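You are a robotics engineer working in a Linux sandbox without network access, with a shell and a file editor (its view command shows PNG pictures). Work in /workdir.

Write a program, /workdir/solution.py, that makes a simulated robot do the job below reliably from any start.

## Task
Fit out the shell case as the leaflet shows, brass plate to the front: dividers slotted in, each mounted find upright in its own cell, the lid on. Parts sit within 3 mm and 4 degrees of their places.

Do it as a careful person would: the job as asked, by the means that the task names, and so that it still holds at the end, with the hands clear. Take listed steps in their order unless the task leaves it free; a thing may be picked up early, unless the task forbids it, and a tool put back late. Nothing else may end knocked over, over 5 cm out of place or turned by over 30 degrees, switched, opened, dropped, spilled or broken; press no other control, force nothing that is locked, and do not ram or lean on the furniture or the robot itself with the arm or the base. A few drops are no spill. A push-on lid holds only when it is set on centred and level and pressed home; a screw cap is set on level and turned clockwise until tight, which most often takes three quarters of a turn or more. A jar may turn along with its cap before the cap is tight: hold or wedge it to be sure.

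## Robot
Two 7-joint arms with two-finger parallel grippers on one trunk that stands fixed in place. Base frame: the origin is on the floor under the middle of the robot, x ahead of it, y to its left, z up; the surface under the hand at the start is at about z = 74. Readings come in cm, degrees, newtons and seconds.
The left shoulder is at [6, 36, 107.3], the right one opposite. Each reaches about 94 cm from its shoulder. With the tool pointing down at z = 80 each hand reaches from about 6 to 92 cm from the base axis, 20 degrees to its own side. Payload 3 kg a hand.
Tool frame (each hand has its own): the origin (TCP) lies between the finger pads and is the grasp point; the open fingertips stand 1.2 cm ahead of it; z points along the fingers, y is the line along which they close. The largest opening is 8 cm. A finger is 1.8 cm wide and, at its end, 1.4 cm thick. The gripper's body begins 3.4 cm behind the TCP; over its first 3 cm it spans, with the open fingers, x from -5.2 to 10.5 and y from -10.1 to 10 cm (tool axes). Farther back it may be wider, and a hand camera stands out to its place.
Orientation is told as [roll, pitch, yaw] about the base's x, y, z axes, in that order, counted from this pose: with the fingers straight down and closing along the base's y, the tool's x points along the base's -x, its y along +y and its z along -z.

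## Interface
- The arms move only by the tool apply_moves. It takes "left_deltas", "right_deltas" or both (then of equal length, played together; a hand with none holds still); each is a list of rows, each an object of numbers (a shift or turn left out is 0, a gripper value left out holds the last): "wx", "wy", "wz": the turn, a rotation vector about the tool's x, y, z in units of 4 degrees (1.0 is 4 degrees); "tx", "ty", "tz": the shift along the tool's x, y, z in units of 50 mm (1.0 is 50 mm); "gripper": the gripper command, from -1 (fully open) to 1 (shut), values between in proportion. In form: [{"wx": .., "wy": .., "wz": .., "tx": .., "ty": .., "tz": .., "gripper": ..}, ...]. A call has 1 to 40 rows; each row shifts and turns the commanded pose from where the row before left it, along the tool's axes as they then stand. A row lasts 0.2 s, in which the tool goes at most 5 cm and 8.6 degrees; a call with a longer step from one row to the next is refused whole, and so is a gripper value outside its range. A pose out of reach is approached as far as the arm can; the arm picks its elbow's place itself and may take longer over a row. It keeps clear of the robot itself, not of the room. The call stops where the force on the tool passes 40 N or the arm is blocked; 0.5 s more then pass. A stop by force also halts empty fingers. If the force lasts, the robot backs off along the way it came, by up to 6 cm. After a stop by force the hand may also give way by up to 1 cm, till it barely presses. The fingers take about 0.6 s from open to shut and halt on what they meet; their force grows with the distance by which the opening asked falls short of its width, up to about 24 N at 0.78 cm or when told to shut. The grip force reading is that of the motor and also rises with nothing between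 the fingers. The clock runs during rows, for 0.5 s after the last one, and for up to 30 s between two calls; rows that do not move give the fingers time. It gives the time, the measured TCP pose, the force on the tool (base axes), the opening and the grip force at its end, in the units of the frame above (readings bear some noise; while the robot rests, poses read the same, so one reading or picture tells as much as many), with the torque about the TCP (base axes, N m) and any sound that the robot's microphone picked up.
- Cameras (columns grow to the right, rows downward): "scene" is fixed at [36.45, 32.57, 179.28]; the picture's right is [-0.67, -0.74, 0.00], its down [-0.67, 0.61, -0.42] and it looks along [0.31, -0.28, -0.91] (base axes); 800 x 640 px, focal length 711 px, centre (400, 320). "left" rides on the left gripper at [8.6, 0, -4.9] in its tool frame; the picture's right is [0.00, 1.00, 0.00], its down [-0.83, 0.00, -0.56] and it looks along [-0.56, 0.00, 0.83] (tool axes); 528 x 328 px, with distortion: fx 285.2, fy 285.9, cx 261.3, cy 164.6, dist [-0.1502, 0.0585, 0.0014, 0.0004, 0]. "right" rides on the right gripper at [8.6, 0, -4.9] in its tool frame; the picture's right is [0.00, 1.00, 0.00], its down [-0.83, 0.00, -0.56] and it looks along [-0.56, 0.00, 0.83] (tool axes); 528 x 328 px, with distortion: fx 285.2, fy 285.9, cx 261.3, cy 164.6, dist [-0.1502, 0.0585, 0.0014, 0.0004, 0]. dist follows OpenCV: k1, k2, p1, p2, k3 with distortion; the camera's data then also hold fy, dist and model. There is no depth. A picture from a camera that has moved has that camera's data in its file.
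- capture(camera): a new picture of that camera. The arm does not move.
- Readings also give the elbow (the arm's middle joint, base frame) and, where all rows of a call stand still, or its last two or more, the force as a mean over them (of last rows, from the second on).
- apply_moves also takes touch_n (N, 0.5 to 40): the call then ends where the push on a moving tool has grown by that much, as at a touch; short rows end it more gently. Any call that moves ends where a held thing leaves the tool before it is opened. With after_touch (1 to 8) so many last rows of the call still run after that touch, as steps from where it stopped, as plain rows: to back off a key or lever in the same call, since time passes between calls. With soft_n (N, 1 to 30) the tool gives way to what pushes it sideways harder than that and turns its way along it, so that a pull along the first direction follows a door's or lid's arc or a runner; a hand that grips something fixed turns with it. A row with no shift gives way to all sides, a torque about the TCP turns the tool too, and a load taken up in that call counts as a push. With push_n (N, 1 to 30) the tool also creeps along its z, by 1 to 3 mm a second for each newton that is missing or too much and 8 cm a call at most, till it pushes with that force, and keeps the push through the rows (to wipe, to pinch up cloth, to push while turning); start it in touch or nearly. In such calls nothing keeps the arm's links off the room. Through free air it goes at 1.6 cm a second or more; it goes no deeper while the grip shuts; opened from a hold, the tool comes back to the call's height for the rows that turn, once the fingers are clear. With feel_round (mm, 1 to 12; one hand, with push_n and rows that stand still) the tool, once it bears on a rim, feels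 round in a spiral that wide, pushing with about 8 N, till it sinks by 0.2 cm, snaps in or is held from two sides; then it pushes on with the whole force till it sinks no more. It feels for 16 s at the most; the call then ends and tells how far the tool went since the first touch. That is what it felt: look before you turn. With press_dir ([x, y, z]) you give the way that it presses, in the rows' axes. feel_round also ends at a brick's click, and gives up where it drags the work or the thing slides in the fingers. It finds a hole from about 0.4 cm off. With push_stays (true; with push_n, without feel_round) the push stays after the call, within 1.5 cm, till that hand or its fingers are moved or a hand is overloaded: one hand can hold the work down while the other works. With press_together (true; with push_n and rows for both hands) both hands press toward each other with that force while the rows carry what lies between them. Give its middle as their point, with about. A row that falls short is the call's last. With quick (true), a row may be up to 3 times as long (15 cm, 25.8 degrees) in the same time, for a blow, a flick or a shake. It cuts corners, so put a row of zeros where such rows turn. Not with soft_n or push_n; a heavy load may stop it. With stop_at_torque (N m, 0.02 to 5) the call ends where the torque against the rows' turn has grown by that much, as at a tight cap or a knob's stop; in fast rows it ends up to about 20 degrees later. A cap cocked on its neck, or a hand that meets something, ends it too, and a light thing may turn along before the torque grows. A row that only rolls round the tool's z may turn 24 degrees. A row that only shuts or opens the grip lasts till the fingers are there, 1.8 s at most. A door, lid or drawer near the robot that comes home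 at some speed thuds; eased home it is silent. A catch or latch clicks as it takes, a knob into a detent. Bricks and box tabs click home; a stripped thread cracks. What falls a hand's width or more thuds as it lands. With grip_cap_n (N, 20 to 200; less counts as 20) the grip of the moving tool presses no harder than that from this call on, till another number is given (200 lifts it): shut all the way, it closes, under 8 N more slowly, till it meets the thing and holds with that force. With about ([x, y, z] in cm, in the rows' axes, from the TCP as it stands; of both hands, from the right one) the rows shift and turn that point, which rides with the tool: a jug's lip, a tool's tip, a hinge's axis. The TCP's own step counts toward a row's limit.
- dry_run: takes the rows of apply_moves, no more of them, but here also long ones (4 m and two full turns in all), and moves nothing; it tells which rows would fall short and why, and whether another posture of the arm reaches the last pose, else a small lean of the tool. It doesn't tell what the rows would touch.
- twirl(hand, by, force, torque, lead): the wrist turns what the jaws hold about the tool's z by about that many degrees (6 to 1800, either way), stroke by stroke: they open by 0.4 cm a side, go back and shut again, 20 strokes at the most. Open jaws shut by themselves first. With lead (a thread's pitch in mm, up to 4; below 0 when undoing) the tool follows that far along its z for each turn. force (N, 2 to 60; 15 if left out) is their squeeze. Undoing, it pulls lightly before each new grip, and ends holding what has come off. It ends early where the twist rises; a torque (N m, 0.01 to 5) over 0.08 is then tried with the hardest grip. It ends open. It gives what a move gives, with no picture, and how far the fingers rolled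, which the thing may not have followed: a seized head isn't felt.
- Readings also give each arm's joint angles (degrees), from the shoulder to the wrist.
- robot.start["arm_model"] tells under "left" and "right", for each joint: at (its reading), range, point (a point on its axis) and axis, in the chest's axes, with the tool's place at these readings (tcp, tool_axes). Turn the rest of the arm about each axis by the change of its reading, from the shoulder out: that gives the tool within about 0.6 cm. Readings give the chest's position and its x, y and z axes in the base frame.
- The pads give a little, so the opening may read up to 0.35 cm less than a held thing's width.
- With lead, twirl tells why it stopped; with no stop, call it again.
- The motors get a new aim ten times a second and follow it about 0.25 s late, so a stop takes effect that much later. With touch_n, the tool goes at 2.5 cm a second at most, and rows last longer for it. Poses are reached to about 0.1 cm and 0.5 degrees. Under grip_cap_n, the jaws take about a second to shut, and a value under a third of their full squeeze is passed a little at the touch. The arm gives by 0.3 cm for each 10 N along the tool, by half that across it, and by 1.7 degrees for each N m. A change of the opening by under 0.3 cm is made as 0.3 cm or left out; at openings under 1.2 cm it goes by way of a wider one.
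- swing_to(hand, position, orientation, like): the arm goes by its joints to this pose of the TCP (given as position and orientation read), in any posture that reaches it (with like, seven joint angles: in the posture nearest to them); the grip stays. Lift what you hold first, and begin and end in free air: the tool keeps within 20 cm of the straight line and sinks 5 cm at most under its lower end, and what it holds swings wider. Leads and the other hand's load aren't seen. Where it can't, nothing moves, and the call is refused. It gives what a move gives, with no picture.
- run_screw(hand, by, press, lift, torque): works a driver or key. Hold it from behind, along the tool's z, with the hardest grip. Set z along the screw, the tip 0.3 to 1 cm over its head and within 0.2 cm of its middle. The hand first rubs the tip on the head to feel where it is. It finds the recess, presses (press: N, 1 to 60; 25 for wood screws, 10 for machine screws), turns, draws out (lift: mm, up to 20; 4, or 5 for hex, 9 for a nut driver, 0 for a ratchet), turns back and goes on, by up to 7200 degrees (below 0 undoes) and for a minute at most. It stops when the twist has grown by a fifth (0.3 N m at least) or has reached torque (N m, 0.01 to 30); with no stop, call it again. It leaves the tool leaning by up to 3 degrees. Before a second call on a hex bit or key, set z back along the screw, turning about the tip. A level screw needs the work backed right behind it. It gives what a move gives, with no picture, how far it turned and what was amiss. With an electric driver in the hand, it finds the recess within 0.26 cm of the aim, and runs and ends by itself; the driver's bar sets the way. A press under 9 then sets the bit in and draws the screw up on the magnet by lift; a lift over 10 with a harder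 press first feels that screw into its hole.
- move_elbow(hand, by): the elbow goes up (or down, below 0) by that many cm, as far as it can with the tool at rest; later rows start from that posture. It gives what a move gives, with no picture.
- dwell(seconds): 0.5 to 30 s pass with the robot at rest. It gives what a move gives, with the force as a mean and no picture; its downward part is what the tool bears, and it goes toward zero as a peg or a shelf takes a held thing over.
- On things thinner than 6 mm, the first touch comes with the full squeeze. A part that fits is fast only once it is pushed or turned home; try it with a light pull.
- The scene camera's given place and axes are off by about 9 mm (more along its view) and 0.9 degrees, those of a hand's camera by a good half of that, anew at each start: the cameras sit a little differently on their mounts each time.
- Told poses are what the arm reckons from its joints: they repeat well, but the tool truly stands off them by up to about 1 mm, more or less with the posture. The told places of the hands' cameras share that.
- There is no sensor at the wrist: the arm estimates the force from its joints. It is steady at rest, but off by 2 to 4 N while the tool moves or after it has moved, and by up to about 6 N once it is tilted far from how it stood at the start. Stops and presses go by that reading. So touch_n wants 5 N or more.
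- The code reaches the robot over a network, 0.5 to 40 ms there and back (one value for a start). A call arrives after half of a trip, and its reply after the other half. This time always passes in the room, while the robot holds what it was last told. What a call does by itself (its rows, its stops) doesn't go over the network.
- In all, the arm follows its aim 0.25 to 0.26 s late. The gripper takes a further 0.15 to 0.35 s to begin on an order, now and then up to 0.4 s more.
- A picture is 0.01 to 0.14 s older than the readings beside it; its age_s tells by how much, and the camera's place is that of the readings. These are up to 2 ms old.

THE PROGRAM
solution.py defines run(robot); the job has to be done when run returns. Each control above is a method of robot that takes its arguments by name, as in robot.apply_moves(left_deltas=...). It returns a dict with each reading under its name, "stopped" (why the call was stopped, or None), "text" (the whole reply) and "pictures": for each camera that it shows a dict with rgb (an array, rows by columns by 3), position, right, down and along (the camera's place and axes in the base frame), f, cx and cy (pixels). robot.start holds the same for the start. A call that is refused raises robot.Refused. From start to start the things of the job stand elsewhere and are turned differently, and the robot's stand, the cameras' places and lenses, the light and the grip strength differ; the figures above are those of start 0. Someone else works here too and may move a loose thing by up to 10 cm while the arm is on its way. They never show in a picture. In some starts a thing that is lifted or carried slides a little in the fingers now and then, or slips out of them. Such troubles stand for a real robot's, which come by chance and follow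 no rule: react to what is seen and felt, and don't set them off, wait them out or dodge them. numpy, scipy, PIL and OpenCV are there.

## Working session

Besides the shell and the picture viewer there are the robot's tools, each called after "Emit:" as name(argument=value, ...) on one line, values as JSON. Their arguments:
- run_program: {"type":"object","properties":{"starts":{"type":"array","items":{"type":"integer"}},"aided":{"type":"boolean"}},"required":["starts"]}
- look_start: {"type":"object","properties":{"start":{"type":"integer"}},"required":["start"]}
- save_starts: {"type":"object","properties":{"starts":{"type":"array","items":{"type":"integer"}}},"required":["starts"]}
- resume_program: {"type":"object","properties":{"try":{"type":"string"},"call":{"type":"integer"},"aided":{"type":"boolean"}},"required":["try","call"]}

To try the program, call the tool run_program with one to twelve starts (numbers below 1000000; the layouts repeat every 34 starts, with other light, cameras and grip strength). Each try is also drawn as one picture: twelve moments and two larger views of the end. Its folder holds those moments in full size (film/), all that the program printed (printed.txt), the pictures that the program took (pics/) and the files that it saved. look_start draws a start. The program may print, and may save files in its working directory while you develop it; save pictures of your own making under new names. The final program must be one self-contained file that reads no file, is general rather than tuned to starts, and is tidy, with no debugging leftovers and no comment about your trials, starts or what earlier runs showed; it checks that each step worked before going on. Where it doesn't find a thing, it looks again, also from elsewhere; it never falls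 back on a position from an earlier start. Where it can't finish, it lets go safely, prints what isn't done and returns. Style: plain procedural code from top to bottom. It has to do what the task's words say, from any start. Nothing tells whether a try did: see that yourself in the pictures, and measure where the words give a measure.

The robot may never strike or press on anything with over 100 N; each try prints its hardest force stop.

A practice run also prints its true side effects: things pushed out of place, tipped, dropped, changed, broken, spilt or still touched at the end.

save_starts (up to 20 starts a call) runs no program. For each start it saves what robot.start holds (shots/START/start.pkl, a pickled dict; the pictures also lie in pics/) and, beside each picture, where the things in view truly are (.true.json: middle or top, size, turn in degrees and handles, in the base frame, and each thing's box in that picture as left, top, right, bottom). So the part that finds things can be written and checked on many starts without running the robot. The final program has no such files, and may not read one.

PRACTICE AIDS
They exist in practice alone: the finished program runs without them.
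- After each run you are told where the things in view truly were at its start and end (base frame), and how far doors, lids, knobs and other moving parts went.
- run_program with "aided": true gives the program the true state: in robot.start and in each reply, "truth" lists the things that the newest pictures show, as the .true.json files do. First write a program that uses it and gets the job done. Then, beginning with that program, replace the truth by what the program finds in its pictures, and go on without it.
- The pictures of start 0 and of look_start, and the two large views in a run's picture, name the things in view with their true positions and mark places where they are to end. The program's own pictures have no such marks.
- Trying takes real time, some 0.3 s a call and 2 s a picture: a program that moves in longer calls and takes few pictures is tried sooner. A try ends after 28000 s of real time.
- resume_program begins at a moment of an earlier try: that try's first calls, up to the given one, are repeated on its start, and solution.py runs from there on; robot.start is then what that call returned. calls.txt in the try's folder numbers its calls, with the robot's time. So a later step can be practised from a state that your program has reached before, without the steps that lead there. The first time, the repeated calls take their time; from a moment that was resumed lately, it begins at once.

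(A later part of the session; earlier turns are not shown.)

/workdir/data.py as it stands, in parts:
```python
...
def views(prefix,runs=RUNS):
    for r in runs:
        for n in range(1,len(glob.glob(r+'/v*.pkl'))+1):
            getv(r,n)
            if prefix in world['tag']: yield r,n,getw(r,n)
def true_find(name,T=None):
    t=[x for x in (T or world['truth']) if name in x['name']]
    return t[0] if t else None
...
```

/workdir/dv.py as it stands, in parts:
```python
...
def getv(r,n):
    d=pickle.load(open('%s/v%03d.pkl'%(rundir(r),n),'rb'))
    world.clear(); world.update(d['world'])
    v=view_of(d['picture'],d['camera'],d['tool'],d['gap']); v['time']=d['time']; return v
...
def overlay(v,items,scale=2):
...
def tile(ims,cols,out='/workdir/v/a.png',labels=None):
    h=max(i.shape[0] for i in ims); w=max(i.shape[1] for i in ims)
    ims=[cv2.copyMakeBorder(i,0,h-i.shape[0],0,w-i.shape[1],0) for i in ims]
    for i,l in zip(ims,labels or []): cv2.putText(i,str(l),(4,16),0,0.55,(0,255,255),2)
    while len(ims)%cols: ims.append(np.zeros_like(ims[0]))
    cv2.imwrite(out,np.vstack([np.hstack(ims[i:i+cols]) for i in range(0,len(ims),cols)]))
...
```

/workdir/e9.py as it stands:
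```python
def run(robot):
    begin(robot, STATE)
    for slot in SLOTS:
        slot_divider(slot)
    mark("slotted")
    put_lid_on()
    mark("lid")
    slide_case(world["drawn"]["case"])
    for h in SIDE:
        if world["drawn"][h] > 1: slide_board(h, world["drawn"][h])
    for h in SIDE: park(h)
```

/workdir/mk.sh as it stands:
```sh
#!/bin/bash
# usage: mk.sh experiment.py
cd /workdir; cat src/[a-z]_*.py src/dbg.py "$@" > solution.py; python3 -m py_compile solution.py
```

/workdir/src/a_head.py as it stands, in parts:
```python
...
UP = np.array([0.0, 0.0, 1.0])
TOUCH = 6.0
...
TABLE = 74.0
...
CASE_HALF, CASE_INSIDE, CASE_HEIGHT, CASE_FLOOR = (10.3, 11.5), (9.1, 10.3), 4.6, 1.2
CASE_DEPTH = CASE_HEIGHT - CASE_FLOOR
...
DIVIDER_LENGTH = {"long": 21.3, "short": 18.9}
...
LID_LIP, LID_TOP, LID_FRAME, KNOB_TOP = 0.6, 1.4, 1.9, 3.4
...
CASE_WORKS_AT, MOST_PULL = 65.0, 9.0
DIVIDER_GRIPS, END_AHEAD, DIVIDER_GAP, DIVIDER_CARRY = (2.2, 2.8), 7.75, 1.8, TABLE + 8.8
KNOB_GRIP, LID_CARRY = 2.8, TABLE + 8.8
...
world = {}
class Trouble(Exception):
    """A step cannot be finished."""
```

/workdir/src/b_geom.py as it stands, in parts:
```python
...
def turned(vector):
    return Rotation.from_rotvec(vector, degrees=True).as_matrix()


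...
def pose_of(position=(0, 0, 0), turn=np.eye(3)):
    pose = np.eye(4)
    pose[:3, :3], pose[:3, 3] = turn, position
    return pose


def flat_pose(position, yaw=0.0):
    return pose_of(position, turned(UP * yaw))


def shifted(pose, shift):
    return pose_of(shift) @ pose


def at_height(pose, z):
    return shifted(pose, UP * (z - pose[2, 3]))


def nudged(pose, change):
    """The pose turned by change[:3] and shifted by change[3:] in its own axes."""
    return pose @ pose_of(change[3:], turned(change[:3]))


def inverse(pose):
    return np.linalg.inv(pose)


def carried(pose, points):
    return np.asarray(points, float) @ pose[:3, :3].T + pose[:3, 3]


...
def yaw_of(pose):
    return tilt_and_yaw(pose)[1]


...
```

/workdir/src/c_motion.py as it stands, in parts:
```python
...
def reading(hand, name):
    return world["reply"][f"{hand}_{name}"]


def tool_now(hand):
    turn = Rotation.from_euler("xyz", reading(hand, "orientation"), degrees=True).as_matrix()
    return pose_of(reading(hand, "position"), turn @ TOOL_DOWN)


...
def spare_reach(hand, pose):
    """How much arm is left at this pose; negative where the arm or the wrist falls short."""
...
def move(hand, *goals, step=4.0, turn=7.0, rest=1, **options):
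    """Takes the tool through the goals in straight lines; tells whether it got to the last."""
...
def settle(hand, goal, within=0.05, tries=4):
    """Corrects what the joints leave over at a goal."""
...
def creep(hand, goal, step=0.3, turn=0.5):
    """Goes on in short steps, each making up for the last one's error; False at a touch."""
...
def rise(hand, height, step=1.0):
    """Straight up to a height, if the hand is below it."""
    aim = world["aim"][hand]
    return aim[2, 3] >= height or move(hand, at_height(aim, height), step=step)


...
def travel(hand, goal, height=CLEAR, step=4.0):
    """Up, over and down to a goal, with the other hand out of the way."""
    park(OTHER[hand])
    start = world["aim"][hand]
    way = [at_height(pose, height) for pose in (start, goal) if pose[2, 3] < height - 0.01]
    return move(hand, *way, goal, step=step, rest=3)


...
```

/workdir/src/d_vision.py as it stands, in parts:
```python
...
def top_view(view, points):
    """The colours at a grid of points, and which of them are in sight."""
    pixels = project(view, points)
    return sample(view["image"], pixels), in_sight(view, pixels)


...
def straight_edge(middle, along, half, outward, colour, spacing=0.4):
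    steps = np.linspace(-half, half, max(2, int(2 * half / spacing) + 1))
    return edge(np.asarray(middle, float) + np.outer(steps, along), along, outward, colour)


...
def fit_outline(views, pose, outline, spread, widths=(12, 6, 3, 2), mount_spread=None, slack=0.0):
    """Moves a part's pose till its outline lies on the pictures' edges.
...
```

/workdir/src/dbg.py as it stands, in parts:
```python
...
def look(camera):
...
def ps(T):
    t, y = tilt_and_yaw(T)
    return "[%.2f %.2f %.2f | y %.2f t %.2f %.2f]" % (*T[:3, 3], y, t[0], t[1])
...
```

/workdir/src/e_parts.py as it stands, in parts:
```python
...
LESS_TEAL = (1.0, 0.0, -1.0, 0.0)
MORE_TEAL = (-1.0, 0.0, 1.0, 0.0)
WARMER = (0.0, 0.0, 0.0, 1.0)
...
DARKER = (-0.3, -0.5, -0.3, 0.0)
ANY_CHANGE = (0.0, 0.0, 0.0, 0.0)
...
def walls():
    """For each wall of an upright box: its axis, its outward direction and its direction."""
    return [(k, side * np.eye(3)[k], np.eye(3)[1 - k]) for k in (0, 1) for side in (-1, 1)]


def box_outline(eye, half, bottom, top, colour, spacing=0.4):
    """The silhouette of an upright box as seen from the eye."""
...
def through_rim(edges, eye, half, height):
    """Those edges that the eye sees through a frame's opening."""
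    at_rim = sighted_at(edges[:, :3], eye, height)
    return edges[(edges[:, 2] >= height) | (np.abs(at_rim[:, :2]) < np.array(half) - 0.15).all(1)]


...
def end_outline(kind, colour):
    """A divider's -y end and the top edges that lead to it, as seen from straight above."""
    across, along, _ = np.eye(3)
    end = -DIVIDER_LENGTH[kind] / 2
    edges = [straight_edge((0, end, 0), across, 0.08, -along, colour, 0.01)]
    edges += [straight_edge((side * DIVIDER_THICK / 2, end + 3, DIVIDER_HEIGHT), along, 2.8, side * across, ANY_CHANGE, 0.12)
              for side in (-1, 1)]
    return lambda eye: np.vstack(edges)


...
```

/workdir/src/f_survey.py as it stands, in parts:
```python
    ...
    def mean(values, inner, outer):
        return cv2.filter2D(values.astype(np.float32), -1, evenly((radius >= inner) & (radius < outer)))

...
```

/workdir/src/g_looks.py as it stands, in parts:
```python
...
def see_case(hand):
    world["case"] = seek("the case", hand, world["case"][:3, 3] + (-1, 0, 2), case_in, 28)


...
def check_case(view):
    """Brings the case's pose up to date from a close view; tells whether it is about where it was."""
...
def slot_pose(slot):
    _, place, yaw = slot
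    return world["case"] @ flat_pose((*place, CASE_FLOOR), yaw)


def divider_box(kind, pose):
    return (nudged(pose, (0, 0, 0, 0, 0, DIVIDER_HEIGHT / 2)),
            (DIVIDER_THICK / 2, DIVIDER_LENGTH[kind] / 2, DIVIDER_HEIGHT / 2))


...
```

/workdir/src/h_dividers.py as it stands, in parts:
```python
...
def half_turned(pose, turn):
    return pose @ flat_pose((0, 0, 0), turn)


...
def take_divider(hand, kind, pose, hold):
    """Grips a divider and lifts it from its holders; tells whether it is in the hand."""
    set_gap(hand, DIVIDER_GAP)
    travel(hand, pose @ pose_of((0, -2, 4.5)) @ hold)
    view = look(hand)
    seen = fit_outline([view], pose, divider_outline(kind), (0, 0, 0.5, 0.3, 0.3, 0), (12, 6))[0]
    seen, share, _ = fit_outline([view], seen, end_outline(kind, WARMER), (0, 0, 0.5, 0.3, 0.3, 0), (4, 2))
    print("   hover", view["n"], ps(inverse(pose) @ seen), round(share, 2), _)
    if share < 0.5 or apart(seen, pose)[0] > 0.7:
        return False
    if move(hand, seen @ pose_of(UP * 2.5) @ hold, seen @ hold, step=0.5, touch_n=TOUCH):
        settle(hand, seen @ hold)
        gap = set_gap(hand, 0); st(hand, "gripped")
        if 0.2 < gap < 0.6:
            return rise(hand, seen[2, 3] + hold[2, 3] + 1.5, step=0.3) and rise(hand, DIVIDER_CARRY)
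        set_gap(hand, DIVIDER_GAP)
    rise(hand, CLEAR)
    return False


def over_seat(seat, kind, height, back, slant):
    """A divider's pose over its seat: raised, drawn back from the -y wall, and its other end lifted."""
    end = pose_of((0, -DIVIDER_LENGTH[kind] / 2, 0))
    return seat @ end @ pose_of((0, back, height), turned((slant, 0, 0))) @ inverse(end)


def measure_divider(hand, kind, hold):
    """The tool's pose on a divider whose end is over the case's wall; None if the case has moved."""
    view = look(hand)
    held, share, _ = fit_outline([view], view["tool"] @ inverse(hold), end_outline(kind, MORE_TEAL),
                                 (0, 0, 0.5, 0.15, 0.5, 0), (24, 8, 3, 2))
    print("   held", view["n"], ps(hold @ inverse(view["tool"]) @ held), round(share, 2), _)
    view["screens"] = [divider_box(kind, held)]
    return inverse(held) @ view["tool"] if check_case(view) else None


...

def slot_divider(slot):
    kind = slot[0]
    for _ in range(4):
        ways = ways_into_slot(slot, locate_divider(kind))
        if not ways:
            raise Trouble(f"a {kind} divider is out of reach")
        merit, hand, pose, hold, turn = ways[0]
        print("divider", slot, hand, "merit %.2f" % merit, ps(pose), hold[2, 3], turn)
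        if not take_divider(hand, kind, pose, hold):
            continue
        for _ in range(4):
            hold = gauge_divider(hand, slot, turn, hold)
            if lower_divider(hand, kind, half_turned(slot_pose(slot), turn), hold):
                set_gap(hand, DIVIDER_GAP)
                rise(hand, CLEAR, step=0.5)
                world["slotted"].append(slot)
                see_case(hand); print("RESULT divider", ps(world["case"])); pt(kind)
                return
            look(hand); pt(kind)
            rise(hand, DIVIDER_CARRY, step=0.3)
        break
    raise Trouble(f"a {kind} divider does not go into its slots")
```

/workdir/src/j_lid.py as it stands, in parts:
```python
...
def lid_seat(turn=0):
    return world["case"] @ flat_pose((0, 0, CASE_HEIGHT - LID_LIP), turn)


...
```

Emit:
resume_program(try="024_start0", call=101, aided=true)

```text
start 0: the program crashed; ended at 404 s after 162 calls; force stops 0; side effects: case long2 is still touched; picture: runs/025_start0/film.png
truly, at the start (base frame, cm): long divider middle [81.1, 39.0, 76.1], turned -84.0 degrees; short divider middle [82.6, -18.5, 76.1], turned -90.0 degrees; long divider middle [85.9, 39.5, 76.1], turned -84.0 degrees; short divider middle [87.4, -18.5, 76.1], turned -90.0 degrees; mounted pink scallop middle [68.3, -26.3, 75.8], turned -90.0 degrees; mounted green sea glass middle [55.1, -14.5, 75.4], turned -27.0 degrees; mounted white sand dollar middle [77.3, -16.6, 75.7], turned 2.0 degrees; mounted brown cockle middle [56.9, -30.8, 75.9], turned 47.0 degrees; mounted orange starfish middle [76.7, -10.0, 75.8], turned -107.0 degrees; mounted purple scallop middle [60.4, -21.1, 75.8], turned -44.0 degrees; mounted blue sea glass middle [75.2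, -24.9, 75.6], turned -112.0 degrees; mounted beige whelk middle [68.3, -10.7, 76.1], turned -44.0 degrees; mounted yellow cockle middle [68.3, -18.5, 75.9], turned -113.0 degrees; glazed case lid middle [66.2, 37.4, 76.5], turned -84.0 degrees; mounted shell board middle [72.8, -18.5, 74.8], turned -90.0 degrees; shell case middle [73.8, 9.5, 76.3], turned -90.0 degrees
truly, at the end (base frame, cm): long divider middle [68.3, 9.5, 76.5], turned -90.0 degrees; short divider middle [78.1, -18.5, 76.1], turned -90.0 degrees; long divider middle [61.7, 12.1, 81.4], turned -90.0 degrees; short divider middle [82.8, -18.5, 76.1], turned -90.0 degrees; mounted pink scallop middle [63.8, -26.3, 75.8], turned -90.0 degrees; mounted green sea glass middle [53.6, -14.6, 75.6], turned -25.0 degrees; mounted white sand dollar middle [72.7, -16.6, 75.7], turned 2.0 degrees; mounted brown cockle middle [52.4, -30.9, 75.9], turned 48.0 degrees; mounted orange starfish middle [72.1, -10.0, 75.8], turned -107.0 degrees; mounted purple scallop middle [55.8, -21.1, 75.8], turned -44.0 degrees; mounted blue sea glass middle [70.7, -24.9, 75.6], turned -112.0 degrees; mounted beige whelk middle [63.7, -10.7, 76.1], turned -44.0 degrees; mounted yellow cockle middle [63.7, -18.5, 75.9], turned -113.0 degrees; glazed case lid middle [65.4, 37.3, 76.5], turned -84.0 degrees; shell case middle [65.2, 9.5, 76.3], turned -90.0 degrees; case lid board middle [70.5, 37.9, 74.8], turned -84.0 degrees
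2 [-0.03 -0.03 0.00 | y 0.00 t 0.00 0.00] 0.84 [0.   0.   0.04 0.01 0.   0.  ]
   step [-0.03 0.17 3.44 | y 0.05 t 2.80 0.11] [-1.2, -2.7, 3.7] True
   step [0.03 -0.14 3.33 | y -0.06 t 3.10 0.01] [-0.4, -0.9, -0.4] True
   step [-0.01 -0.03 3.05 | y 0.04 t 0.10 0.00] [-0.4, -0.7, 0.4] False
      T long divider [68.3, 9.5, 76.5] 0.0 0
      T long divider [61.7, 10.8, 78.3] 1.0 10
   held 14 [0.03 0.45 -0.00 | y -0.12 t -0.00 0.00] 0.62 [0.   0.   0.35 0.06 0.01 0.  ]
   check_case 14 [0.03 -0.00 0.00 | y -0.01 t 0.00 0.00] 0.97 [0.   0.   0.05 0.01 0.01 0.  ]
   on rim [-0.05 -0.00 -0.30 | y -0.06 t 0.10 0.00] left t=372 [60.58 13.87 79.69 | y -89.40 t -0.20 0.20] F [0.8, 0.3, -0.2] gap 0.37 24.4 stopped in row 8 (left hand): the force on the tool changed  
   held 15 [0.01 0.31 0.00 | y 0.03 t 0.00 0.00] 0.74 [0.   0.   0.4  0.07 0.01 0.  ]
   check_case 15 [-0.05 0.01 0.00 | y -0.06 t 0.00 0.00] 0.83 [0.   0.   0.05 0.01 0.01 0.  ]
   step [-0.04 0.21 3.65 | y -0.07 t 3.10 0.11] [-1.6, -1.1, 13.5] True
   step [-0.04 0.15 3.65 | y -0.19 t 3.20 -0.30] [0.6, -12.8, 22.8] True
   step [-0.16 -0.00 3.65 | y -0.07 t 2.80 0.11] [0.3, 0.1, 2.2] False
      T long divider [68.3, 9.5, 76.5] 0.0 0
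      T long divider [61.9, 11.6, 78.4] 0.0 10
   held 17 [-0.01 0.31 0.00 | y -0.03 t 0.00 0.00] 0.72 [0.   0.   0.43 0.08 0.01 0.  ]
   check_case 17 [0.04 -0.00 0.00 | y -0.01 t 0.00 0.00] 0.89 [0.   0.   0.07 0.01 0.01 0.  ]
   on rim [0.05 -0.01 0.09 | y 0.01 t 0.10 -0.10] left t=393 [60.46 14.51 79.77 | y -89.40 t -0.30 0.30] F [0.0, -0.7, 0.5] gap 0.37 24.0 stopped in row 6 (left hand): the force on the tool changed  
   held 18 [0.01 0.35 0.00 | y 0.00 t 0.00 -0.00] 0.84 [0.   0.   0.43 0.08 0.01 0.  ]
   check_case 18 [-0.03 -0.03 0.00 | y -0.05 t 0.00 0.00] 0.79 [0.   0.   0.06 0.01 0.01 0.  ]
   step [0.02 0.16 3.68 | y -0.24 t 2.80 0.10] [-0.1, -0.4, 0.0] False
      T long divider [68.3, 9.5, 76.5] 0.0 0
      T long divider [61.7, 12.1, 78.4] 0.0 11
Traceback (most recent call last):
  File "solution.py", line 1490, in run
    slot_divider(slot)
    ~~~~~~~~~~~~^^^^^^
  File "solution.py", line 1153, in slot_divider
    raise Trouble(f"a {kind} divider does not go into its slots")
<run_path>.Trouble: a long divider does not go into its slots
```

```bash
cd /workdir; cut -c1-170 runs/025_start0/printed.txt | sed -n 1,42p; python3 dv.py 25 1 3 3 4 8 9 10 11
```

```text
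divider ('long', (3.1, 0.0), 0.0) left merit 0.12 [80.26 38.85 74.80 | y -174.01 t 0.00 0.00] 2.2 180
   hover 2 [0.03 0.02 0.00 | y 0.28 t 0.00 0.00] 1.0 [0.   0.   0.18 0.02 0.01 0.  ]
   gripped left t=230 [79.98 41.71 77.03 | y -83.90 t 0.15 -0.49] F [0.3, -1.2, -0.2] gap 0.35 24.1  
   held 3 [0.11 -0.03 -0.00 | y 0.08 t 0.00 -0.00] 0.95 [0.   0.   0.13 0.02 0.01 0.  ]
   check_case 3 [-0.01 0.06 0.00 | y 0.08 t 0.00 0.00] 0.99 [0.   0.   0.06 0.01 0.01 0.  ]
   on rim [-0.10 0.16 0.01 | y 0.03 t 0.10 0.20] left t=241 [67.18 12.21 80.81 | y -89.60 t -0.10 -0.20] F [0.1, 0.0, 2.0] gap 0.35 23.5 stopped in row 6 (left hand): the
   held 4 [-0.02 -0.00 -0.00 | y 0.16 t -0.00 0.00] 0.89 [0.   0.   0.14 0.02 0.01 0.  ]
   check_case 4 [0.01 -0.02 0.00 | y 0.01 t 0.00 0.00] 1.0 [0.   0.   0.06 0.01 0.01 0.  ]
   step [-0.03 0.07 3.34 | y 0.08 t 3.20 -0.21] [0.3, -1.5, -0.1] True
   step [-0.01 -0.03 3.45 | y -0.02 t 3.20 -0.21] [0.2, -2.2, 0.1] True
   step [0.02 -0.02 2.83 | y -0.41 t 0.20 -0.00] [1.1, -0.9, -0.3] True
   step [-0.03 -0.01 -0.00 | y 0.19 t -0.10 -0.20] [0.0, 0.6, 1.8] False
RESULT divider [65.14 9.47 74.00 | y 0.36 t 0.00 0.00]
      T long divider [68.3, 9.5, 76.5] 0.0 0
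      T long divider [85.0, 39.4, 76.1] 6.0 0
divider ('long', (-3.1, 0.0), 0.0) left merit 0.10 [85.08 39.32 74.80 | y -173.82 t 0.00 0.00] 2.2 180
   hover 7 [0.11 0.01 0.00 | y -0.06 t 0.00 0.00] 1.0 [0.   0.   0.16 0.02 0.01 0.  ]
   gripped left t=300 [84.70 42.16 76.99 | y -83.90 t -0.09 -0.11] F [1.2, -1.0, -0.5] gap 0.35 24.4  
   held 8 [-0.15 -0.04 0.00 | y 0.08 t -0.00 0.00] 0.44 [0.   0.   0.15 0.02 0.01 0.  ]
   check_case 8 [-0.03 0.01 0.00 | y 0.02 t 0.00 0.00] 0.92 [0.   0.   0.05 0.01 0.01 0.  ]
   on rim [-0.03 0.07 0.01 | y 0.10 t 0.10 -0.10] left t=312 [60.68 12.24 80.81 | y -89.60 t -0.10 0.10] F [0.9, -0.9, 0.6] gap 0.35 24.0 stopped in row 7 (left hand): th
   held 9 [-0.08 0.24 -0.00 | y -0.08 t 0.00 0.00] 0.58 [0.   0.   0.17 0.03 0.01 0.  ]
   check_case 9 [0.01 0.03 0.00 | y -0.03 t 0.00 0.00] 0.8 [0.   0.   0.06 0.01 0.01 0.  ]
   step [-0.05 0.19 3.55 | y -0.03 t 3.10 0.50] [0.0, -5.2, 8.6] True
   step [0.02 -0.04 3.36 | y 0.05 t 3.10 -0.20] [0.0, -1.7, -1.1] True
   step [-0.02 -0.03 2.85 | y 0.05 t 0.00 -0.10] [-0.1, -0.5, 0.5] True
   step [-0.01 -0.06 2.48 | y 0.05 t 0.00 -0.10] [0.7, -1.2, 0.7] False
      T long divider [68.3, 9.5, 76.5] 0.0 0
      T long divider [61.8, 9.9, 78.7] 0.0 7
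   held 11 [-0.06 0.55 0.00 | y -0.21 t -0.00 0.00] 0.61 [0.   0.   0.2  0.03 0.01 0.  ]
   check_case 11 [0.03 -0.00 0.00 | y 0.04 t 0.00 0.00] 0.98 [0.   0.   0.04 0.01 0.01 0.  ]
   on rim [-0.01 0.04 -0.81 | y -0.20 t 0.00 -0.10] left t=343 [60.55 13.09 80.00 | y -89.60 t -0.10 0.20] F [-0.6, -1.1, 1.0] gap 0.35 24.5  
   held 12 [-0.02 0.32 0.00 | y 0.04 t -0.00 -0.00] 0.57 [0.   0.   0.3  0.05 0.01 0.  ]
   check_case 12 [-0.03 -0.03 0.00 | y 0.00 t 0.00 0.00] 0.84 [0.   0.   0.04 0.01 0.   0.  ]
   step [-0.03 0.17 3.44 | y 0.05 t 2.80 0.11] [-1.2, -2.7, 3.7] True
   step [0.03 -0.14 3.33 | y -0.06 t 3.10 0.01] [-0.4, -0.9, -0.4] True
   step [-0.01 -0.03 3.05 | y 0.04 t 0.10 0.00] [-0.4, -0.7, 0.4] False
      T long divider [68.3, 9.5, 76.5] 0.0 0
      T long divider [61.7, 10.8, 78.3] 1.0 10
   held 14 [0.03 0.45 -0.00 | y -0.12 t -0.00 0.00] 0.62 [0.   0.   0.35 0.06 0.01 0.  ]
   check_case 14 [0.03 -0.00 0.00 | y -0.01 t 0.00 0.00] 0.97 [0.   0.   0.05 0.01 0.01 0.  ]
   on rim [-0.05 -0.00 -0.30 | y -0.06 t 0.10 0.00] left t=372 [60.58 13.87 79.69 | y -89.40 t -0.20 0.20] F [0.8, 0.3, -0.2] gap 0.37 24.4 stopped in row 8 (left hand): 
```

View /workdir/v/a.png

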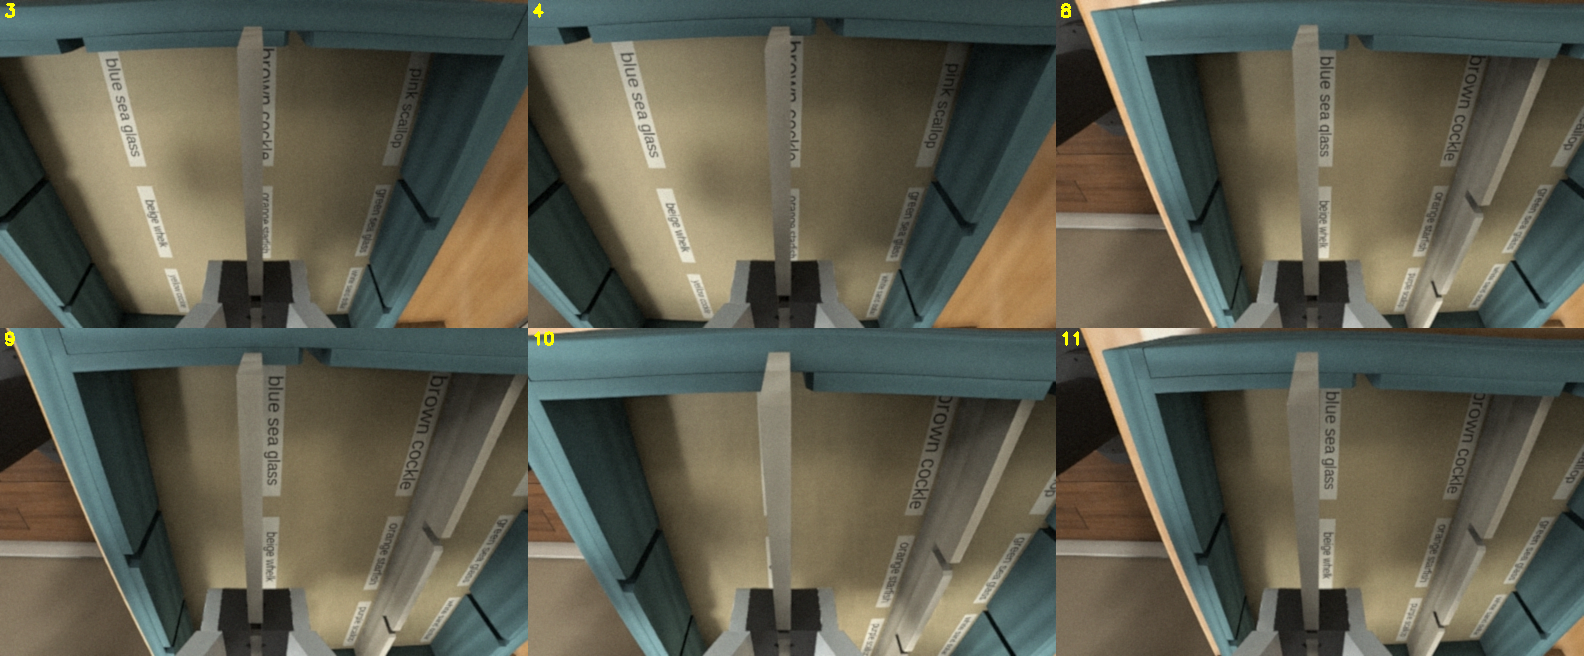

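```bash
cd /workdir; python3 - <<'E'
p='src/e_parts.py'; s=open(p).read()
s=s.replace("side * across, ANY_CHANGE, 0.12)","side * across, colour, 0.12)")
s=s.replace("straight_edge((0, end, 0), across, 0.08, -along, colour, 0.01)","straight_edge((0, end, 0), across, 0.12, -along, colour, 0.015)")
open(p,'w').write(s)
p='src/a_head.py'; s=open(p).read()
s=s.replace("7.75, 1.8, TABLE + 8.8","7.6, 1.8, TABLE + 11")
open(p,'w').write(s)
p='src/h_dividers.py'; s=open(p).read()
s=s.replace("end_outline(kind, WARMER)","end_outline(kind, ANY_CHANGE)")
a=s.index("def measure_divider("); b=s.index("def slot_divider(")
s=s[:a]+'''def hover_over_case(hand, goal, height, screens):
    """Carries a part to the pose that goal() gives, and looks whether the case still stands there."""
    for _ in range(3):
        travel(hand, at_height(goal(), height), height, step=3)
        view = look(hand)
        view["screens"] = screens(view["tool"])
        if check_case(view):
            return
        see_case(hand)
    raise Trouble("the case cannot be made out")


def gauge_divider(hand, slot, turn, hold):
    """Stands the held divider on top of a wall, which levels it; gives the tool's pose on it."""
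    kind, place, yaw = slot

    def on_wall():
        tops = [world["case"] @ flat_pose((*side * np.sign(place) * np.add(CASE_HALF, CASE_INSIDE) / 2, CASE_HEIGHT), yaw + turn)
                for side in (-1, 1)]
        return max(tops, key=lambda top: spare_reach(hand, top @ hold)) @ hold

    hover_over_case(hand, on_wall, DIVIDER_CARRY, lambda tool: [divider_box(kind, tool @ inverse(hold))])
    move(hand, shifted(on_wall(), -0.8 * UP), step=0.3, touch_n=TOUCH)
    view = look(hand)
    rests = view["tool"] @ inverse(hold); print("   on wall", ps(inverse(on_wall() @ inverse(hold)) @ rests), world["reply"]["stopped"] is not None)
    rests = flat_pose((*rests[:2, 3], TABLE + CASE_HEIGHT), yaw_of(rests))
    held, share, _ = fit_outline([view], rests, end_outline(kind, MORE_TEAL), (0, 0, 0.5, 0.15, 0.5, 0), (30, 10, 3, 2))
    print("   held", view["n"], ps(inverse(rests) @ held), round(share, 2), _)
    rise(hand, view["tool"][2, 3] + 0.8, step=0.4)
    return inverse(held) @ view["tool"]


def lower_divider(hand, slot, turn, hold):
    """Lets one end into its slot, then the other, and slides the divider down; tells whether it is home."""
    def stage(height, back=0.0, slant=0.0):
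        """The tool with the divider raised, drawn back from the wall at its -y end, and its other end lifted."""
        end = pose_of((0, -DIVIDER_LENGTH[slot[0]] / 2, 0))
        return half_turned(slot_pose(slot), turn) @ end @ pose_of((0, back, height), turned((slant, 0, 0))) @ inverse(end) @ hold

    above, inside = CASE_DEPTH + 0.5, CASE_DEPTH - 0.55
    hover_over_case(hand, lambda: stage(above, 0.15, 3), stage(above, 0.15, 3)[2, 3],
                    lambda tool: [divider_box(slot[0], tool @ inverse(hold))])
    settle(hand, stage(above, 0.15, 3), 0.035)
    for goal in (stage(inside, 0.15, 3), stage(inside, -0.04, 3), stage(inside, -0.04)):
        ok = creep(hand, goal)
        if ok: settle(hand, goal, 0.035, 2)
        print("   step", ps(hold @ inverse(stage(0)) @ tool_now(hand) @ inverse(hold)), reading(hand, "wrist_force"), ok)
        if not ok:
            return False
    creep(hand, stage(-0.2))
    print("   step", ps(hold @ inverse(stage(0)) @ tool_now(hand) @ inverse(hold)), reading(hand, "wrist_force"))
    return (tool_now(hand) - stage(0))[2, 3] < 0.25


'''+s[b:]
a=s.index("def over_seat("); b=s.index("def hover_over_case(")
s=s[:a]+s[b:]
s=s.replace("lower_divider(hand, kind, half_turned(slot_pose(slot), turn), hold)","lower_divider(hand, slot, turn, hold)")
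open(p,'w').write(s)
E
./mk.sh state.py e9.py
```

```text
(no output)
```

Emit:
resume_program(try="024_start0", call=101, aided=true)

```text
start 0: the program crashed; ended at 609 s after 290 calls; force stops 0; side effects: none; picture: runs/026_start0/film.png
truly, at the start (base frame, cm): long divider middle [81.1, 39.0, 76.1], turned -84.0 degrees; short divider middle [82.6, -18.5, 76.1], turned -90.0 degrees; long divider middle [85.9, 39.5, 76.1], turned -84.0 degrees; short divider middle [87.4, -18.5, 76.1], turned -90.0 degrees; mounted pink scallop middle [68.3, -26.3, 75.8], turned -90.0 degrees; mounted green sea glass middle [55.1, -14.5, 75.4], turned -27.0 degrees; mounted white sand dollar middle [77.3, -16.6, 75.7], turned 2.0 degrees; mounted brown cockle middle [56.9, -30.8, 75.9], turned 47.0 degrees; mounted orange starfish middle [76.7, -10.0, 75.8], turned -107.0 degrees; mounted purple scallop middle [60.4, -21.1, 75.8], turned -44.0 degrees; mounted blue sea glass middle [75.2, -24.9, 75.6], turned -112.0 degrees; mounted beige whelk middle [68.3, -10.7, 76.1], turned -44.0 degrees; mounted yellow cockle middle [68.3, -18.5, 75.9], turned -113.0 degrees; glazed case lid middle [66.2, 37.4, 76.5], turned -84.0 degrees; mounted shell board middle [72.8, -18.5, 74.8], turned -90.0 degrees; shell case middle [73.8, 9.5, 76.3], turned -90.0 degrees
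truly, at the end (base frame, cm): long divider middle [68.3, 9.6, 76.5], turned -90.0 degrees; short divider middle [65.2, 13.1, 76.5], turned -180.0 degrees; long divider middle [62.1, 9.5, 76.5], turned -90.0 degrees; short divider middle [65.3, 6.0, 76.5], turned -180.0 degrees; mounted pink scallop middle [63.8, -26.3, 75.8], turned -90.0 degrees; mounted green sea glass middle [53.6, -14.6, 75.6], turned -25.0 degrees; mounted white sand dollar middle [72.7, -16.6, 75.7], turned 2.0 degrees; mounted brown cockle middle [52.4, -30.9, 75.9], turned 48.0 degrees; mounted orange starfish middle [72.1, -10.0, 75.8], turned -107.0 degrees; mounted purple scallop middle [55.8, -21.1, 75.8], turned -44.0 degrees; mounted blue sea glass middle [70.6, -24.9, 75.6], turned -112.0 degrees; mounted beige whelk middle [63.7, -10.7, 76.1], turned -44.0 degrees; mounted yellow cockle middle [63.7, -18.5, 75.9], turned -113.0 degrees; glazed case lid middle [65.1, 9.6, 79.7], turned -90.0 degrees; mounted shell board middle [68.2, -18.5, 74.8], turned -90.0 degrees; case lid board middle [70.4, 37.8, 74.8], turned -84.0 degrees
p 0.35 24.0  
   check_case 21 [-0.10 0.03 0.00 | y -0.01 t 0.00 0.00] 0.94 [0.   0.   0.08 0.01 0.01 0.  ]
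   on wall [0.03 -0.03 -0.01 | y 0.40 t -0.10 -0.00] True
   held 22 [0.04 0.00 0.00 | y -0.06 t 0.00 0.00] 0.93 [0.   0.   0.2  0.03 0.01 0.  ]
   check_case 23 [0.04 -0.01 0.00 | y -0.00 t 0.00 0.00] 0.96 [0.   0.   0.06 0.01 0.01 0.  ]
   step [-0.03 0.14 3.35 | y 0.13 t 2.90 -0.09] [1.1, -1.1, 1.8] True
   step [-0.01 -0.08 3.31 | y 0.03 t 2.90 -0.10] [2.5, -1.2, 2.4] True
   step [-0.03 -0.05 2.84 | y 0.04 t -0.10 -0.00] [1.5, -1.4, 1.3] True
   step [-0.04 0.03 -0.01 | y -0.16 t 0.10 0.10] [0.0, -2.6, 5.5]
RESULT divider [65.20 9.48 74.00 | y 0.50 t 0.00 0.00]
      T short divider [65.2, 13.1, 76.5] -90.0 0
      T short divider [65.3, 6.0, 76.5] -90.0 0
MARK slotted call 318 t=502
   hover 27 [0.02 -0.09 0.00 | y 0.05 t -0.08 0.05] 0.61 [0.08 0.08 0.1  0.01 0.01 0.01]
      T glazed case lid [65.3, 37.3, 76.5] 6.0 0
   gripped left t=524 [65.27 37.14 77.51 | y -41.60 t 0.14 0.01] F [-0.2, 0.0, 0.1] gap 1.76 24.0  
   held 29 [-0.07 -0.07 0.02 | y -0.27 t -0.08 0.07] 0.35 [0.3  0.26 0.3  0.03 0.03 0.02]
      T glazed case lid [65.1, 9.5, 80.9] 0.0 0
   check_case 29 [0.02 0.00 0.00 | y 0.00 t 0.00 0.00] 0.38 [0.   0.   0.18 0.03 0.01 0.  ]
   lid down True [0.02 -0.03 -0.06 | y -0.02 t 0.12 -0.15] left t=546 [65.19 9.51 80.72 | y -47.30 t 0.20 -0.22] F [-0.7, -0.8, 3.0] gap 1.76 23.8  
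      T glazed case lid [65.1, 9.6, 79.7] 0.0 0
RESULT lid 31 [-0.08 0.06 0.03 | y -0.00 t -0.04 0.22] 0.65 [0.21 0.15 0.08 0.01 0.02 0.02]
      T glazed case lid [65.1, 9.6, 79.7] 0.0 0
      T shell case [65.2, 9.5, 76.3] 0.0 0
MARK lid call 358 t=554
Traceback (most recent call last):
  File "solution.py", line 1493, in run
    slide_case(world["drawn"]["case"])
    ~~~~~~~~~~^^^^^^^^^^^^^^^^^^^^^^^^
  File "solution.py", line 985, in slide_case
    see_case(hand)
    ~~~~~~~~^^^^^^
  File "solution.py", line 845, in see_case
    world["case"] = seek("the case", hand, world["case"][:3, 3] + (-1, 0, 2), case_in, 28)
                    ~~~~^^^^^^^^^^^^^^^^^^^^^^^^^^^^^^^^^^^^^^^^^^^^^^^^^^^^^^^^^^^^^^^^^^
  File "solution.py", line 828, in seek
    raise Trouble(f"{what} is nowhere to be seen")
<run_path>.Trouble: the case is nowhere to be seen
```

```bash
cd /workdir; cut -c1-150 runs/026_start0/printed.txt | grep -v "   T \|check_case\|gripped" | sed -n 1,30p; cat > t21.py <<'E'
from dv import *
ims=[]
for n in (27,28,29,31):
    v=getv(26,n); L=world['lid']
    if n>=29: L=lid_seat()
    if n==29: L=shifted(L,1.1*UP)
    P,s,d=fit_outline([v],L,lid_outline,(0.5,0.5,1,0.3,0.3,0.05),(12,6,3,2)); print(n,ps(inverse(L)@P),s)
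    it=[(P,lid_outline)]
    ims.append(overlay(v,it,1.5))
tile(ims,2)
E
python3 t21.py
```

```text
divider ('long', (3.1, 0.0), 0.0) left merit 0.12 [80.25 38.83 74.80 | y -174.02 t 0.00 0.00] 2.2 180
   hover 2 [0.00 0.03 0.00 | y 0.32 t 0.00 0.00] 1.0 [0.   0.   0.18 0.03 0.01 0.  ]
   on wall [-0.13 0.13 0.05 | y -0.18 t 0.20 -0.10] True
   held 4 [0.10 -0.04 0.00 | y 0.14 t 0.00 0.00] 0.88 [0.   0.   0.23 0.03 0.01 0.  ]
   step [-0.01 0.17 3.44 | y 0.09 t 3.00 0.10] [-1.0, -0.4, 0.0] True
   step [0.04 -0.06 3.33 | y -0.02 t 2.70 -0.21] [-0.7, -3.5, 0.5] True
   step [-0.00 0.01 2.83 | y -0.11 t 0.40 -0.10] [-1.2, -0.4, -0.8] True
   step [0.03 0.02 -0.03 | y -0.11 t -0.20 -0.30] [0.6, 0.2, 0.6]
RESULT divider [65.14 9.47 74.00 | y 0.46 t 0.00 0.00]
divider ('long', (-3.1, 0.0), 0.0) left merit 0.10 [85.07 39.31 74.80 | y -173.87 t 0.00 0.00] 2.2 180
   hover 8 [0.12 -0.03 0.00 | y 0.01 t 0.00 0.00] 1.0 [0.   0.   0.16 0.02 0.01 0.  ]
   on wall [-0.13 0.06 -0.04 | y 0.15 t -0.00 0.20] True
   held 10 [0.12 0.01 0.00 | y 0.05 t 0.00 0.00] 0.99 [0.   0.   0.21 0.03 0.01 0.  ]
   step [0.08 0.11 3.38 | y -0.34 t 3.20 0.28] [1.1, -0.9, -1.3] True
   step [-0.03 -0.03 3.40 | y 0.15 t 2.90 -0.09] [0.9, -1.2, -1.7] True
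   step [0.02 -0.05 2.85 | y -0.04 t 0.10 0.10] [0.4, -1.2, -1.2] True
   step [-0.01 -0.04 0.01 | y -0.04 t 0.00 0.10] [-2.7, -0.9, 4.8]
RESULT divider [65.15 9.50 74.00 | y 0.40 t 0.00 0.00]
divider ('short', (0.0, 3.5), 90.0) right merit 0.10 [78.05 -18.54 74.80 | y 0.42 t 0.00 0.00] 2.2 180
   hover 14 [-0.04 0.04 0.00 | y -0.14 t 0.00 0.00] 1.0 [0.   0.   0.16 0.02 0.01 0.  ]
   on wall [0.06 -0.07 -0.02 | y -0.11 t -0.00 -0.10] True
   held 16 [0.01 -0.08 0.00 | y 0.13 t 0.00 0.00] 1.0 [0.   0.   0.18 0.02 0.01 0.  ]
   step [-0.06 0.13 3.35 | y -0.00 t 2.90 -0.01] [0.0, -2.1, 1.5] True
   step [0.01 -0.04 3.32 | y 0.10 t 3.00 0.10] [0.3, 0.4, 1.2] True
   step [0.05 -0.03 2.83 | y -0.00 t 0.10 -0.30] [1.4, -1.4, 1.7] True
   step [-0.04 -0.02 -0.01 | y -0.00 t 0.00 0.50] [1.8, -0.8, 4.5]
RESULT divider [65.20 9.45 74.00 | y 0.51 t 0.00 0.00]
divider ('short', (0.0, -3.5), 90.0) right merit 0.09 [82.86 -18.55 74.80 | y 0.28 t 0.00 0.00] 2.2 180
   hover 20 [-0.08 -0.04 0.00 | y 0.05 t 0.00 0.00] 0.97 [0.   0.   0.15 0.02 0.02 0.  ]
   on wall [0.03 -0.03 -0.01 | y 0.40 t -0.10 -0.00] True
27 [-0.19 -0.11 0.08 | y 0.03 t 0.08 -0.53] 0.6875
28 [-0.01 -0.13 -0.05 | y -0.07 t -0.11 -0.04] 0.8241758241758241
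29 [-0.03 -0.08 0.04 | y -0.21 t -0.12 -0.11] 0.3333333333333333
31 [-0.08 0.05 0.02 | y 0.01 t -0.03 0.18] 0.6441558441558441
```

View /workdir/v/a.png

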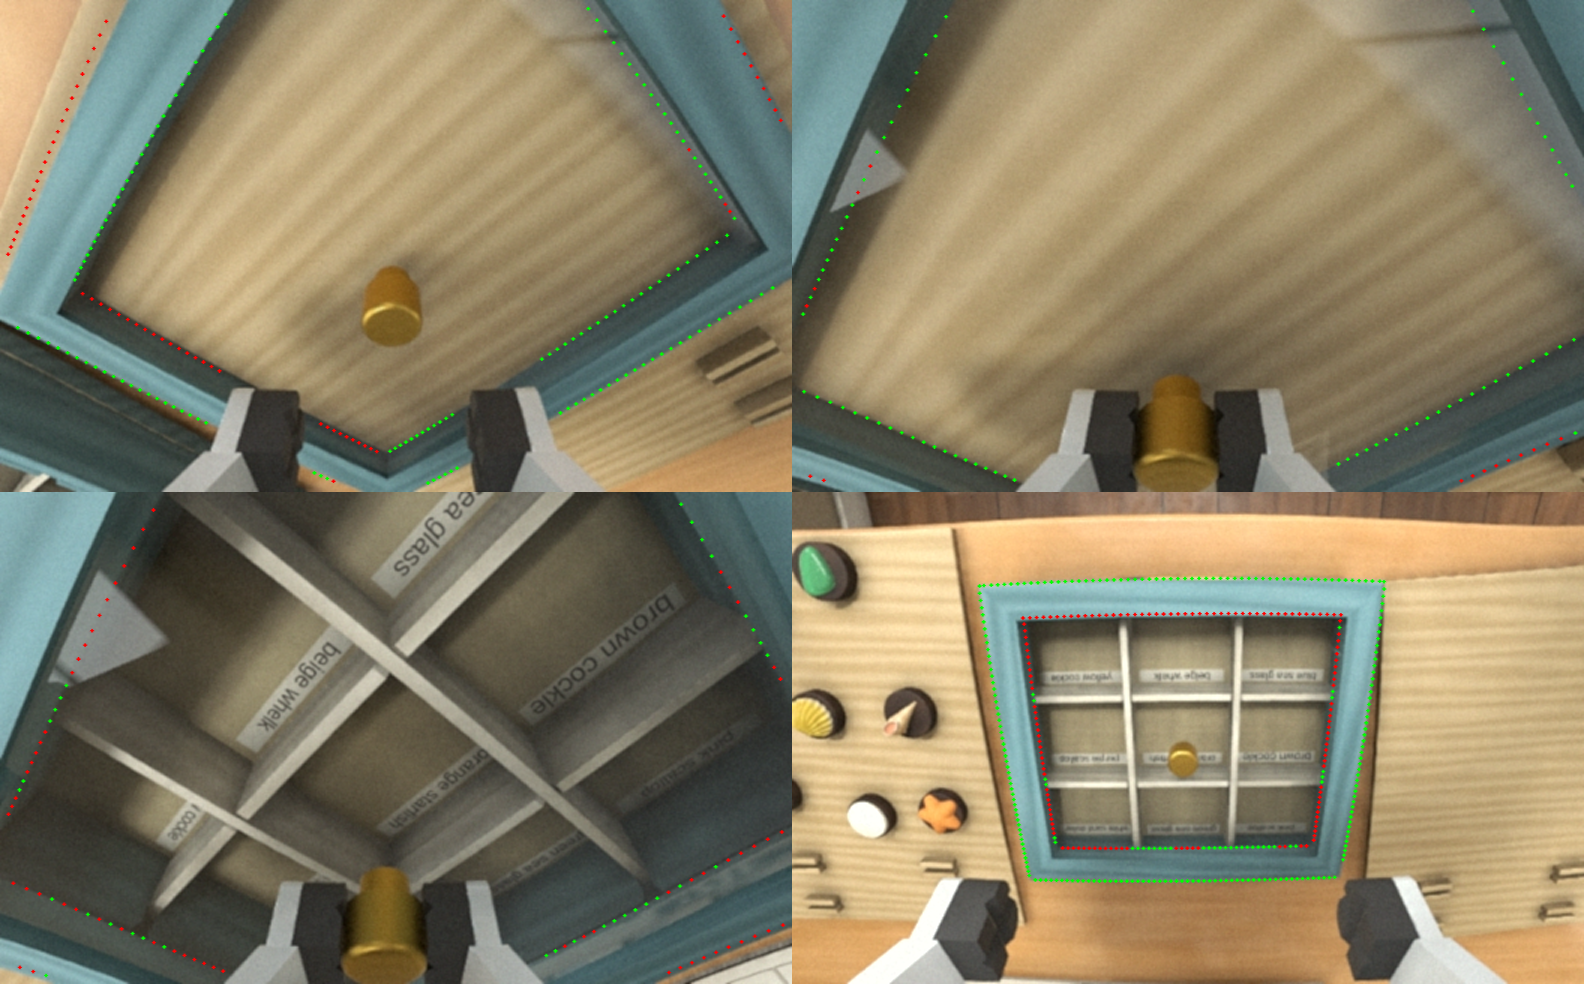

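```bash
cd /workdir; cat > t22.py <<'E'
from dv import *
# straightened strips across each bar of the lid, mapped at frame-top height
ims=[]
for n,L in ((26,None),(27,None),(28,None),(29,'h'),(31,'s')):
    v=getv(26,n); P=flat_pose((65.29,37.27,74.8),6.3)
    if L=='h': P=flat_pose((65.15,9.53,79.15),0.3)
    if L=='s': P=flat_pose((65.14,9.56,78.0),0.4)
    row=[]
    for k,outward,along in walls():
        a=np.arange(-3.2,1.0,0.0125); b=np.arange(-7,7,0.1)
        pts=carried(P,(CASE_HALF[k]+a)[None,:,None]*outward+b[:,None,None]*along+1.4*UP)
        c,seen=top_view(v,pts); c=(255*np.clip(c/200,0,1)**0.7*seen[...,None]).astype(np.uint8)[:,:,::-1].copy()
        for t in (-1.9,0): x=int((t+3.2)/0.0125); c[:14,x]=(0,0,255); c[-14:,x]=(0,0,255); c[64:76,x]=(0,0,255)
        e=carried(inverse(P),v['pose'][:3,3]); cv2.putText(c,"%d s=%.2f"%(n,(CASE_HALF[k]-e@outward)/(e[2]-1.4)),(4,16),0,0.55,(0,255,255),2)
        row.append(c)
    ims+=row
tile(ims,4)
E
python3 t22.py
```

```text
(no output)
```

View /workdir/v/a.png

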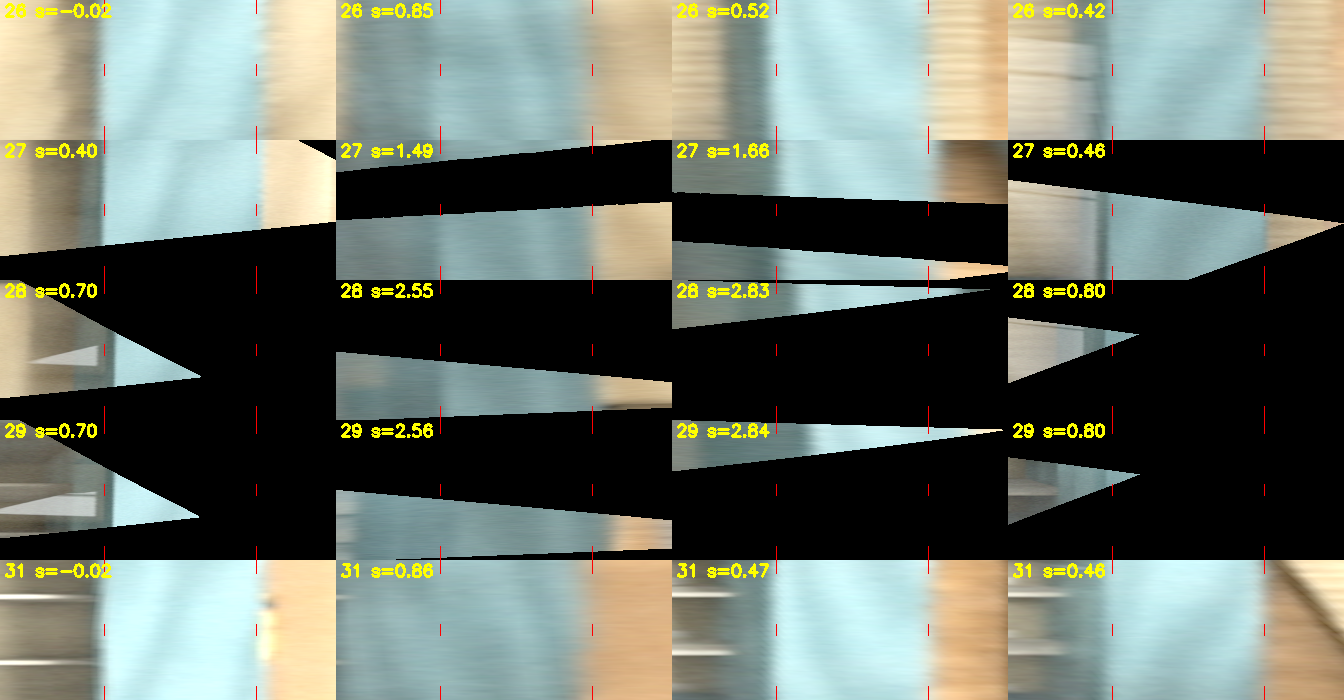

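```bash
cd /workdir; cat > t23.py <<'E'
from data import *
inside = np.array(CASE_HALF) - LID_FRAME
def mk(top,low,outer):
    def o(eye):
        E=[box_outline(eye, CASE_HALF, LID_LIP, LID_TOP, outer)]
        for k,outward,along in walls():
            if eye@outward>inside[k]: E.append(straight_edge(outward*inside[k]+UP*LID_TOP,along,inside[1-k]-0.5,-outward,outer)); continue
            if top: E.append(straight_edge(outward*inside[k]+UP*LID_TOP,along,inside[1-k]-0.5,-outward,top))
            if low: E.append(through_rim(straight_edge(outward*inside[k],along,inside[1-k]-0.5,-outward,low),eye,inside,LID_TOP))
        return np.vstack(E)
    return o
V=[]
for r,n,v in views('lid hover'):
    t=true_find('glazed'); V.append((r[-7:],n,v,dict(world),flat_pose(t['centre'][:2]+[74.8],t['yaw']+90)))
for n,P in ((27,flat_pose((65.29,37.27,74.8),6.3)),(28,flat_pose((65.29,37.27,74.8),6.3)),(29,flat_pose((65.15,9.53,79.15),0.3)),(31,flat_pose((65.14,9.56,78.0),0.4))):
    v=getv(26,n); V.append(('26',n,v,dict(world),P))
rng=np.random.default_rng(0)
for r,n,v,w,P in V:
    world.update(w); out="%s %d "%(r,n)
    for var in ((None,LESS_TEAL,LESS_TEAL),(None,WARMER,LESS_TEAL),(DARKER,WARMER,LESS_TEAL),(DARKER,None,LESS_TEAL)):
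        R=[]
        for k in range(4):
            Q,s,d=fit_outline([v],nudged(P,(0,0,rng.normal()*0.5,*rng.normal(size=2)*0.15,0)),mk(*var),(0.1,0.1,1,0.3,0.3,0.05),(12,6,3,2)); D=inverse(P)@Q; R.append((*D[:2,3],yaw_of(D),s))
        R=np.array(R); out+=" | %5.2f %5.2f %5.2f s%.2f sd%.2f"%(*R.mean(0),R[:,:2].std(0).max())
    print(out)
E
python3 t23.py
```

```text
start16 30  | -0.03 -0.00 -0.29 s0.63 sd0.00 | -0.02  0.09 -0.27 s0.68 sd0.00 |  0.08  0.01 -0.26 s0.83 sd0.00 |  0.08  0.01 -0.25 s0.84 sd0.00
_start1 30  | -0.09 -0.08 -0.16 s0.63 sd0.08 | -0.03 -0.10 -0.14 s0.78 sd0.00 |  0.06 -0.07 -0.24 s0.87 sd0.00 |  0.06 -0.07 -0.21 s0.88 sd0.00
_start8 30  | -0.08 -0.07  0.13 s0.62 sd0.00 | -0.07 -0.01  0.17 s0.76 sd0.05 |  0.04  0.03  0.19 s0.83 sd0.00 |  0.04  0.03  0.14 s0.82 sd0.00
start64 30  |  0.15  0.11 -0.40 s0.63 sd0.00 |  0.15  0.11 -0.35 s0.71 sd0.00 |  0.15  0.11 -0.38 s0.85 sd0.00 |  0.15  0.11 -0.41 s0.88 sd0.00
26 27  | -0.12 -0.08 -0.13 s0.58 sd0.09 | -0.07 -0.08 -0.16 s0.78 sd0.00 |  0.01 -0.05 -0.12 s0.83 sd0.00 |  0.01 -0.05 -0.13 s0.83 sd0.00
26 28  |  0.19 -0.13  0.38 s0.63 sd0.31 | -0.08 -0.05 -0.05 s0.80 sd0.15 | -0.11 -0.16 -0.03 s0.70 sd0.00 | -0.11 -0.12 -0.14 s0.98 sd0.00
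26 29  | -0.07 -0.14 -0.08 s0.35 sd0.00 | -0.06 -0.14 -0.26 s0.58 sd0.02 | -0.09 -0.08 -0.54 s0.48 sd0.10 | -0.07 -0.13 -0.18 s0.94 sd0.00
26 31  | -0.11 -0.03  0.07 s0.64 sd0.00 | -0.11 -0.03  0.07 s0.60 sd0.00 | -0.11 -0.04  0.07 s0.66 sd0.00 | -0.11 -0.04  0.07 s0.83 sd0.00
```

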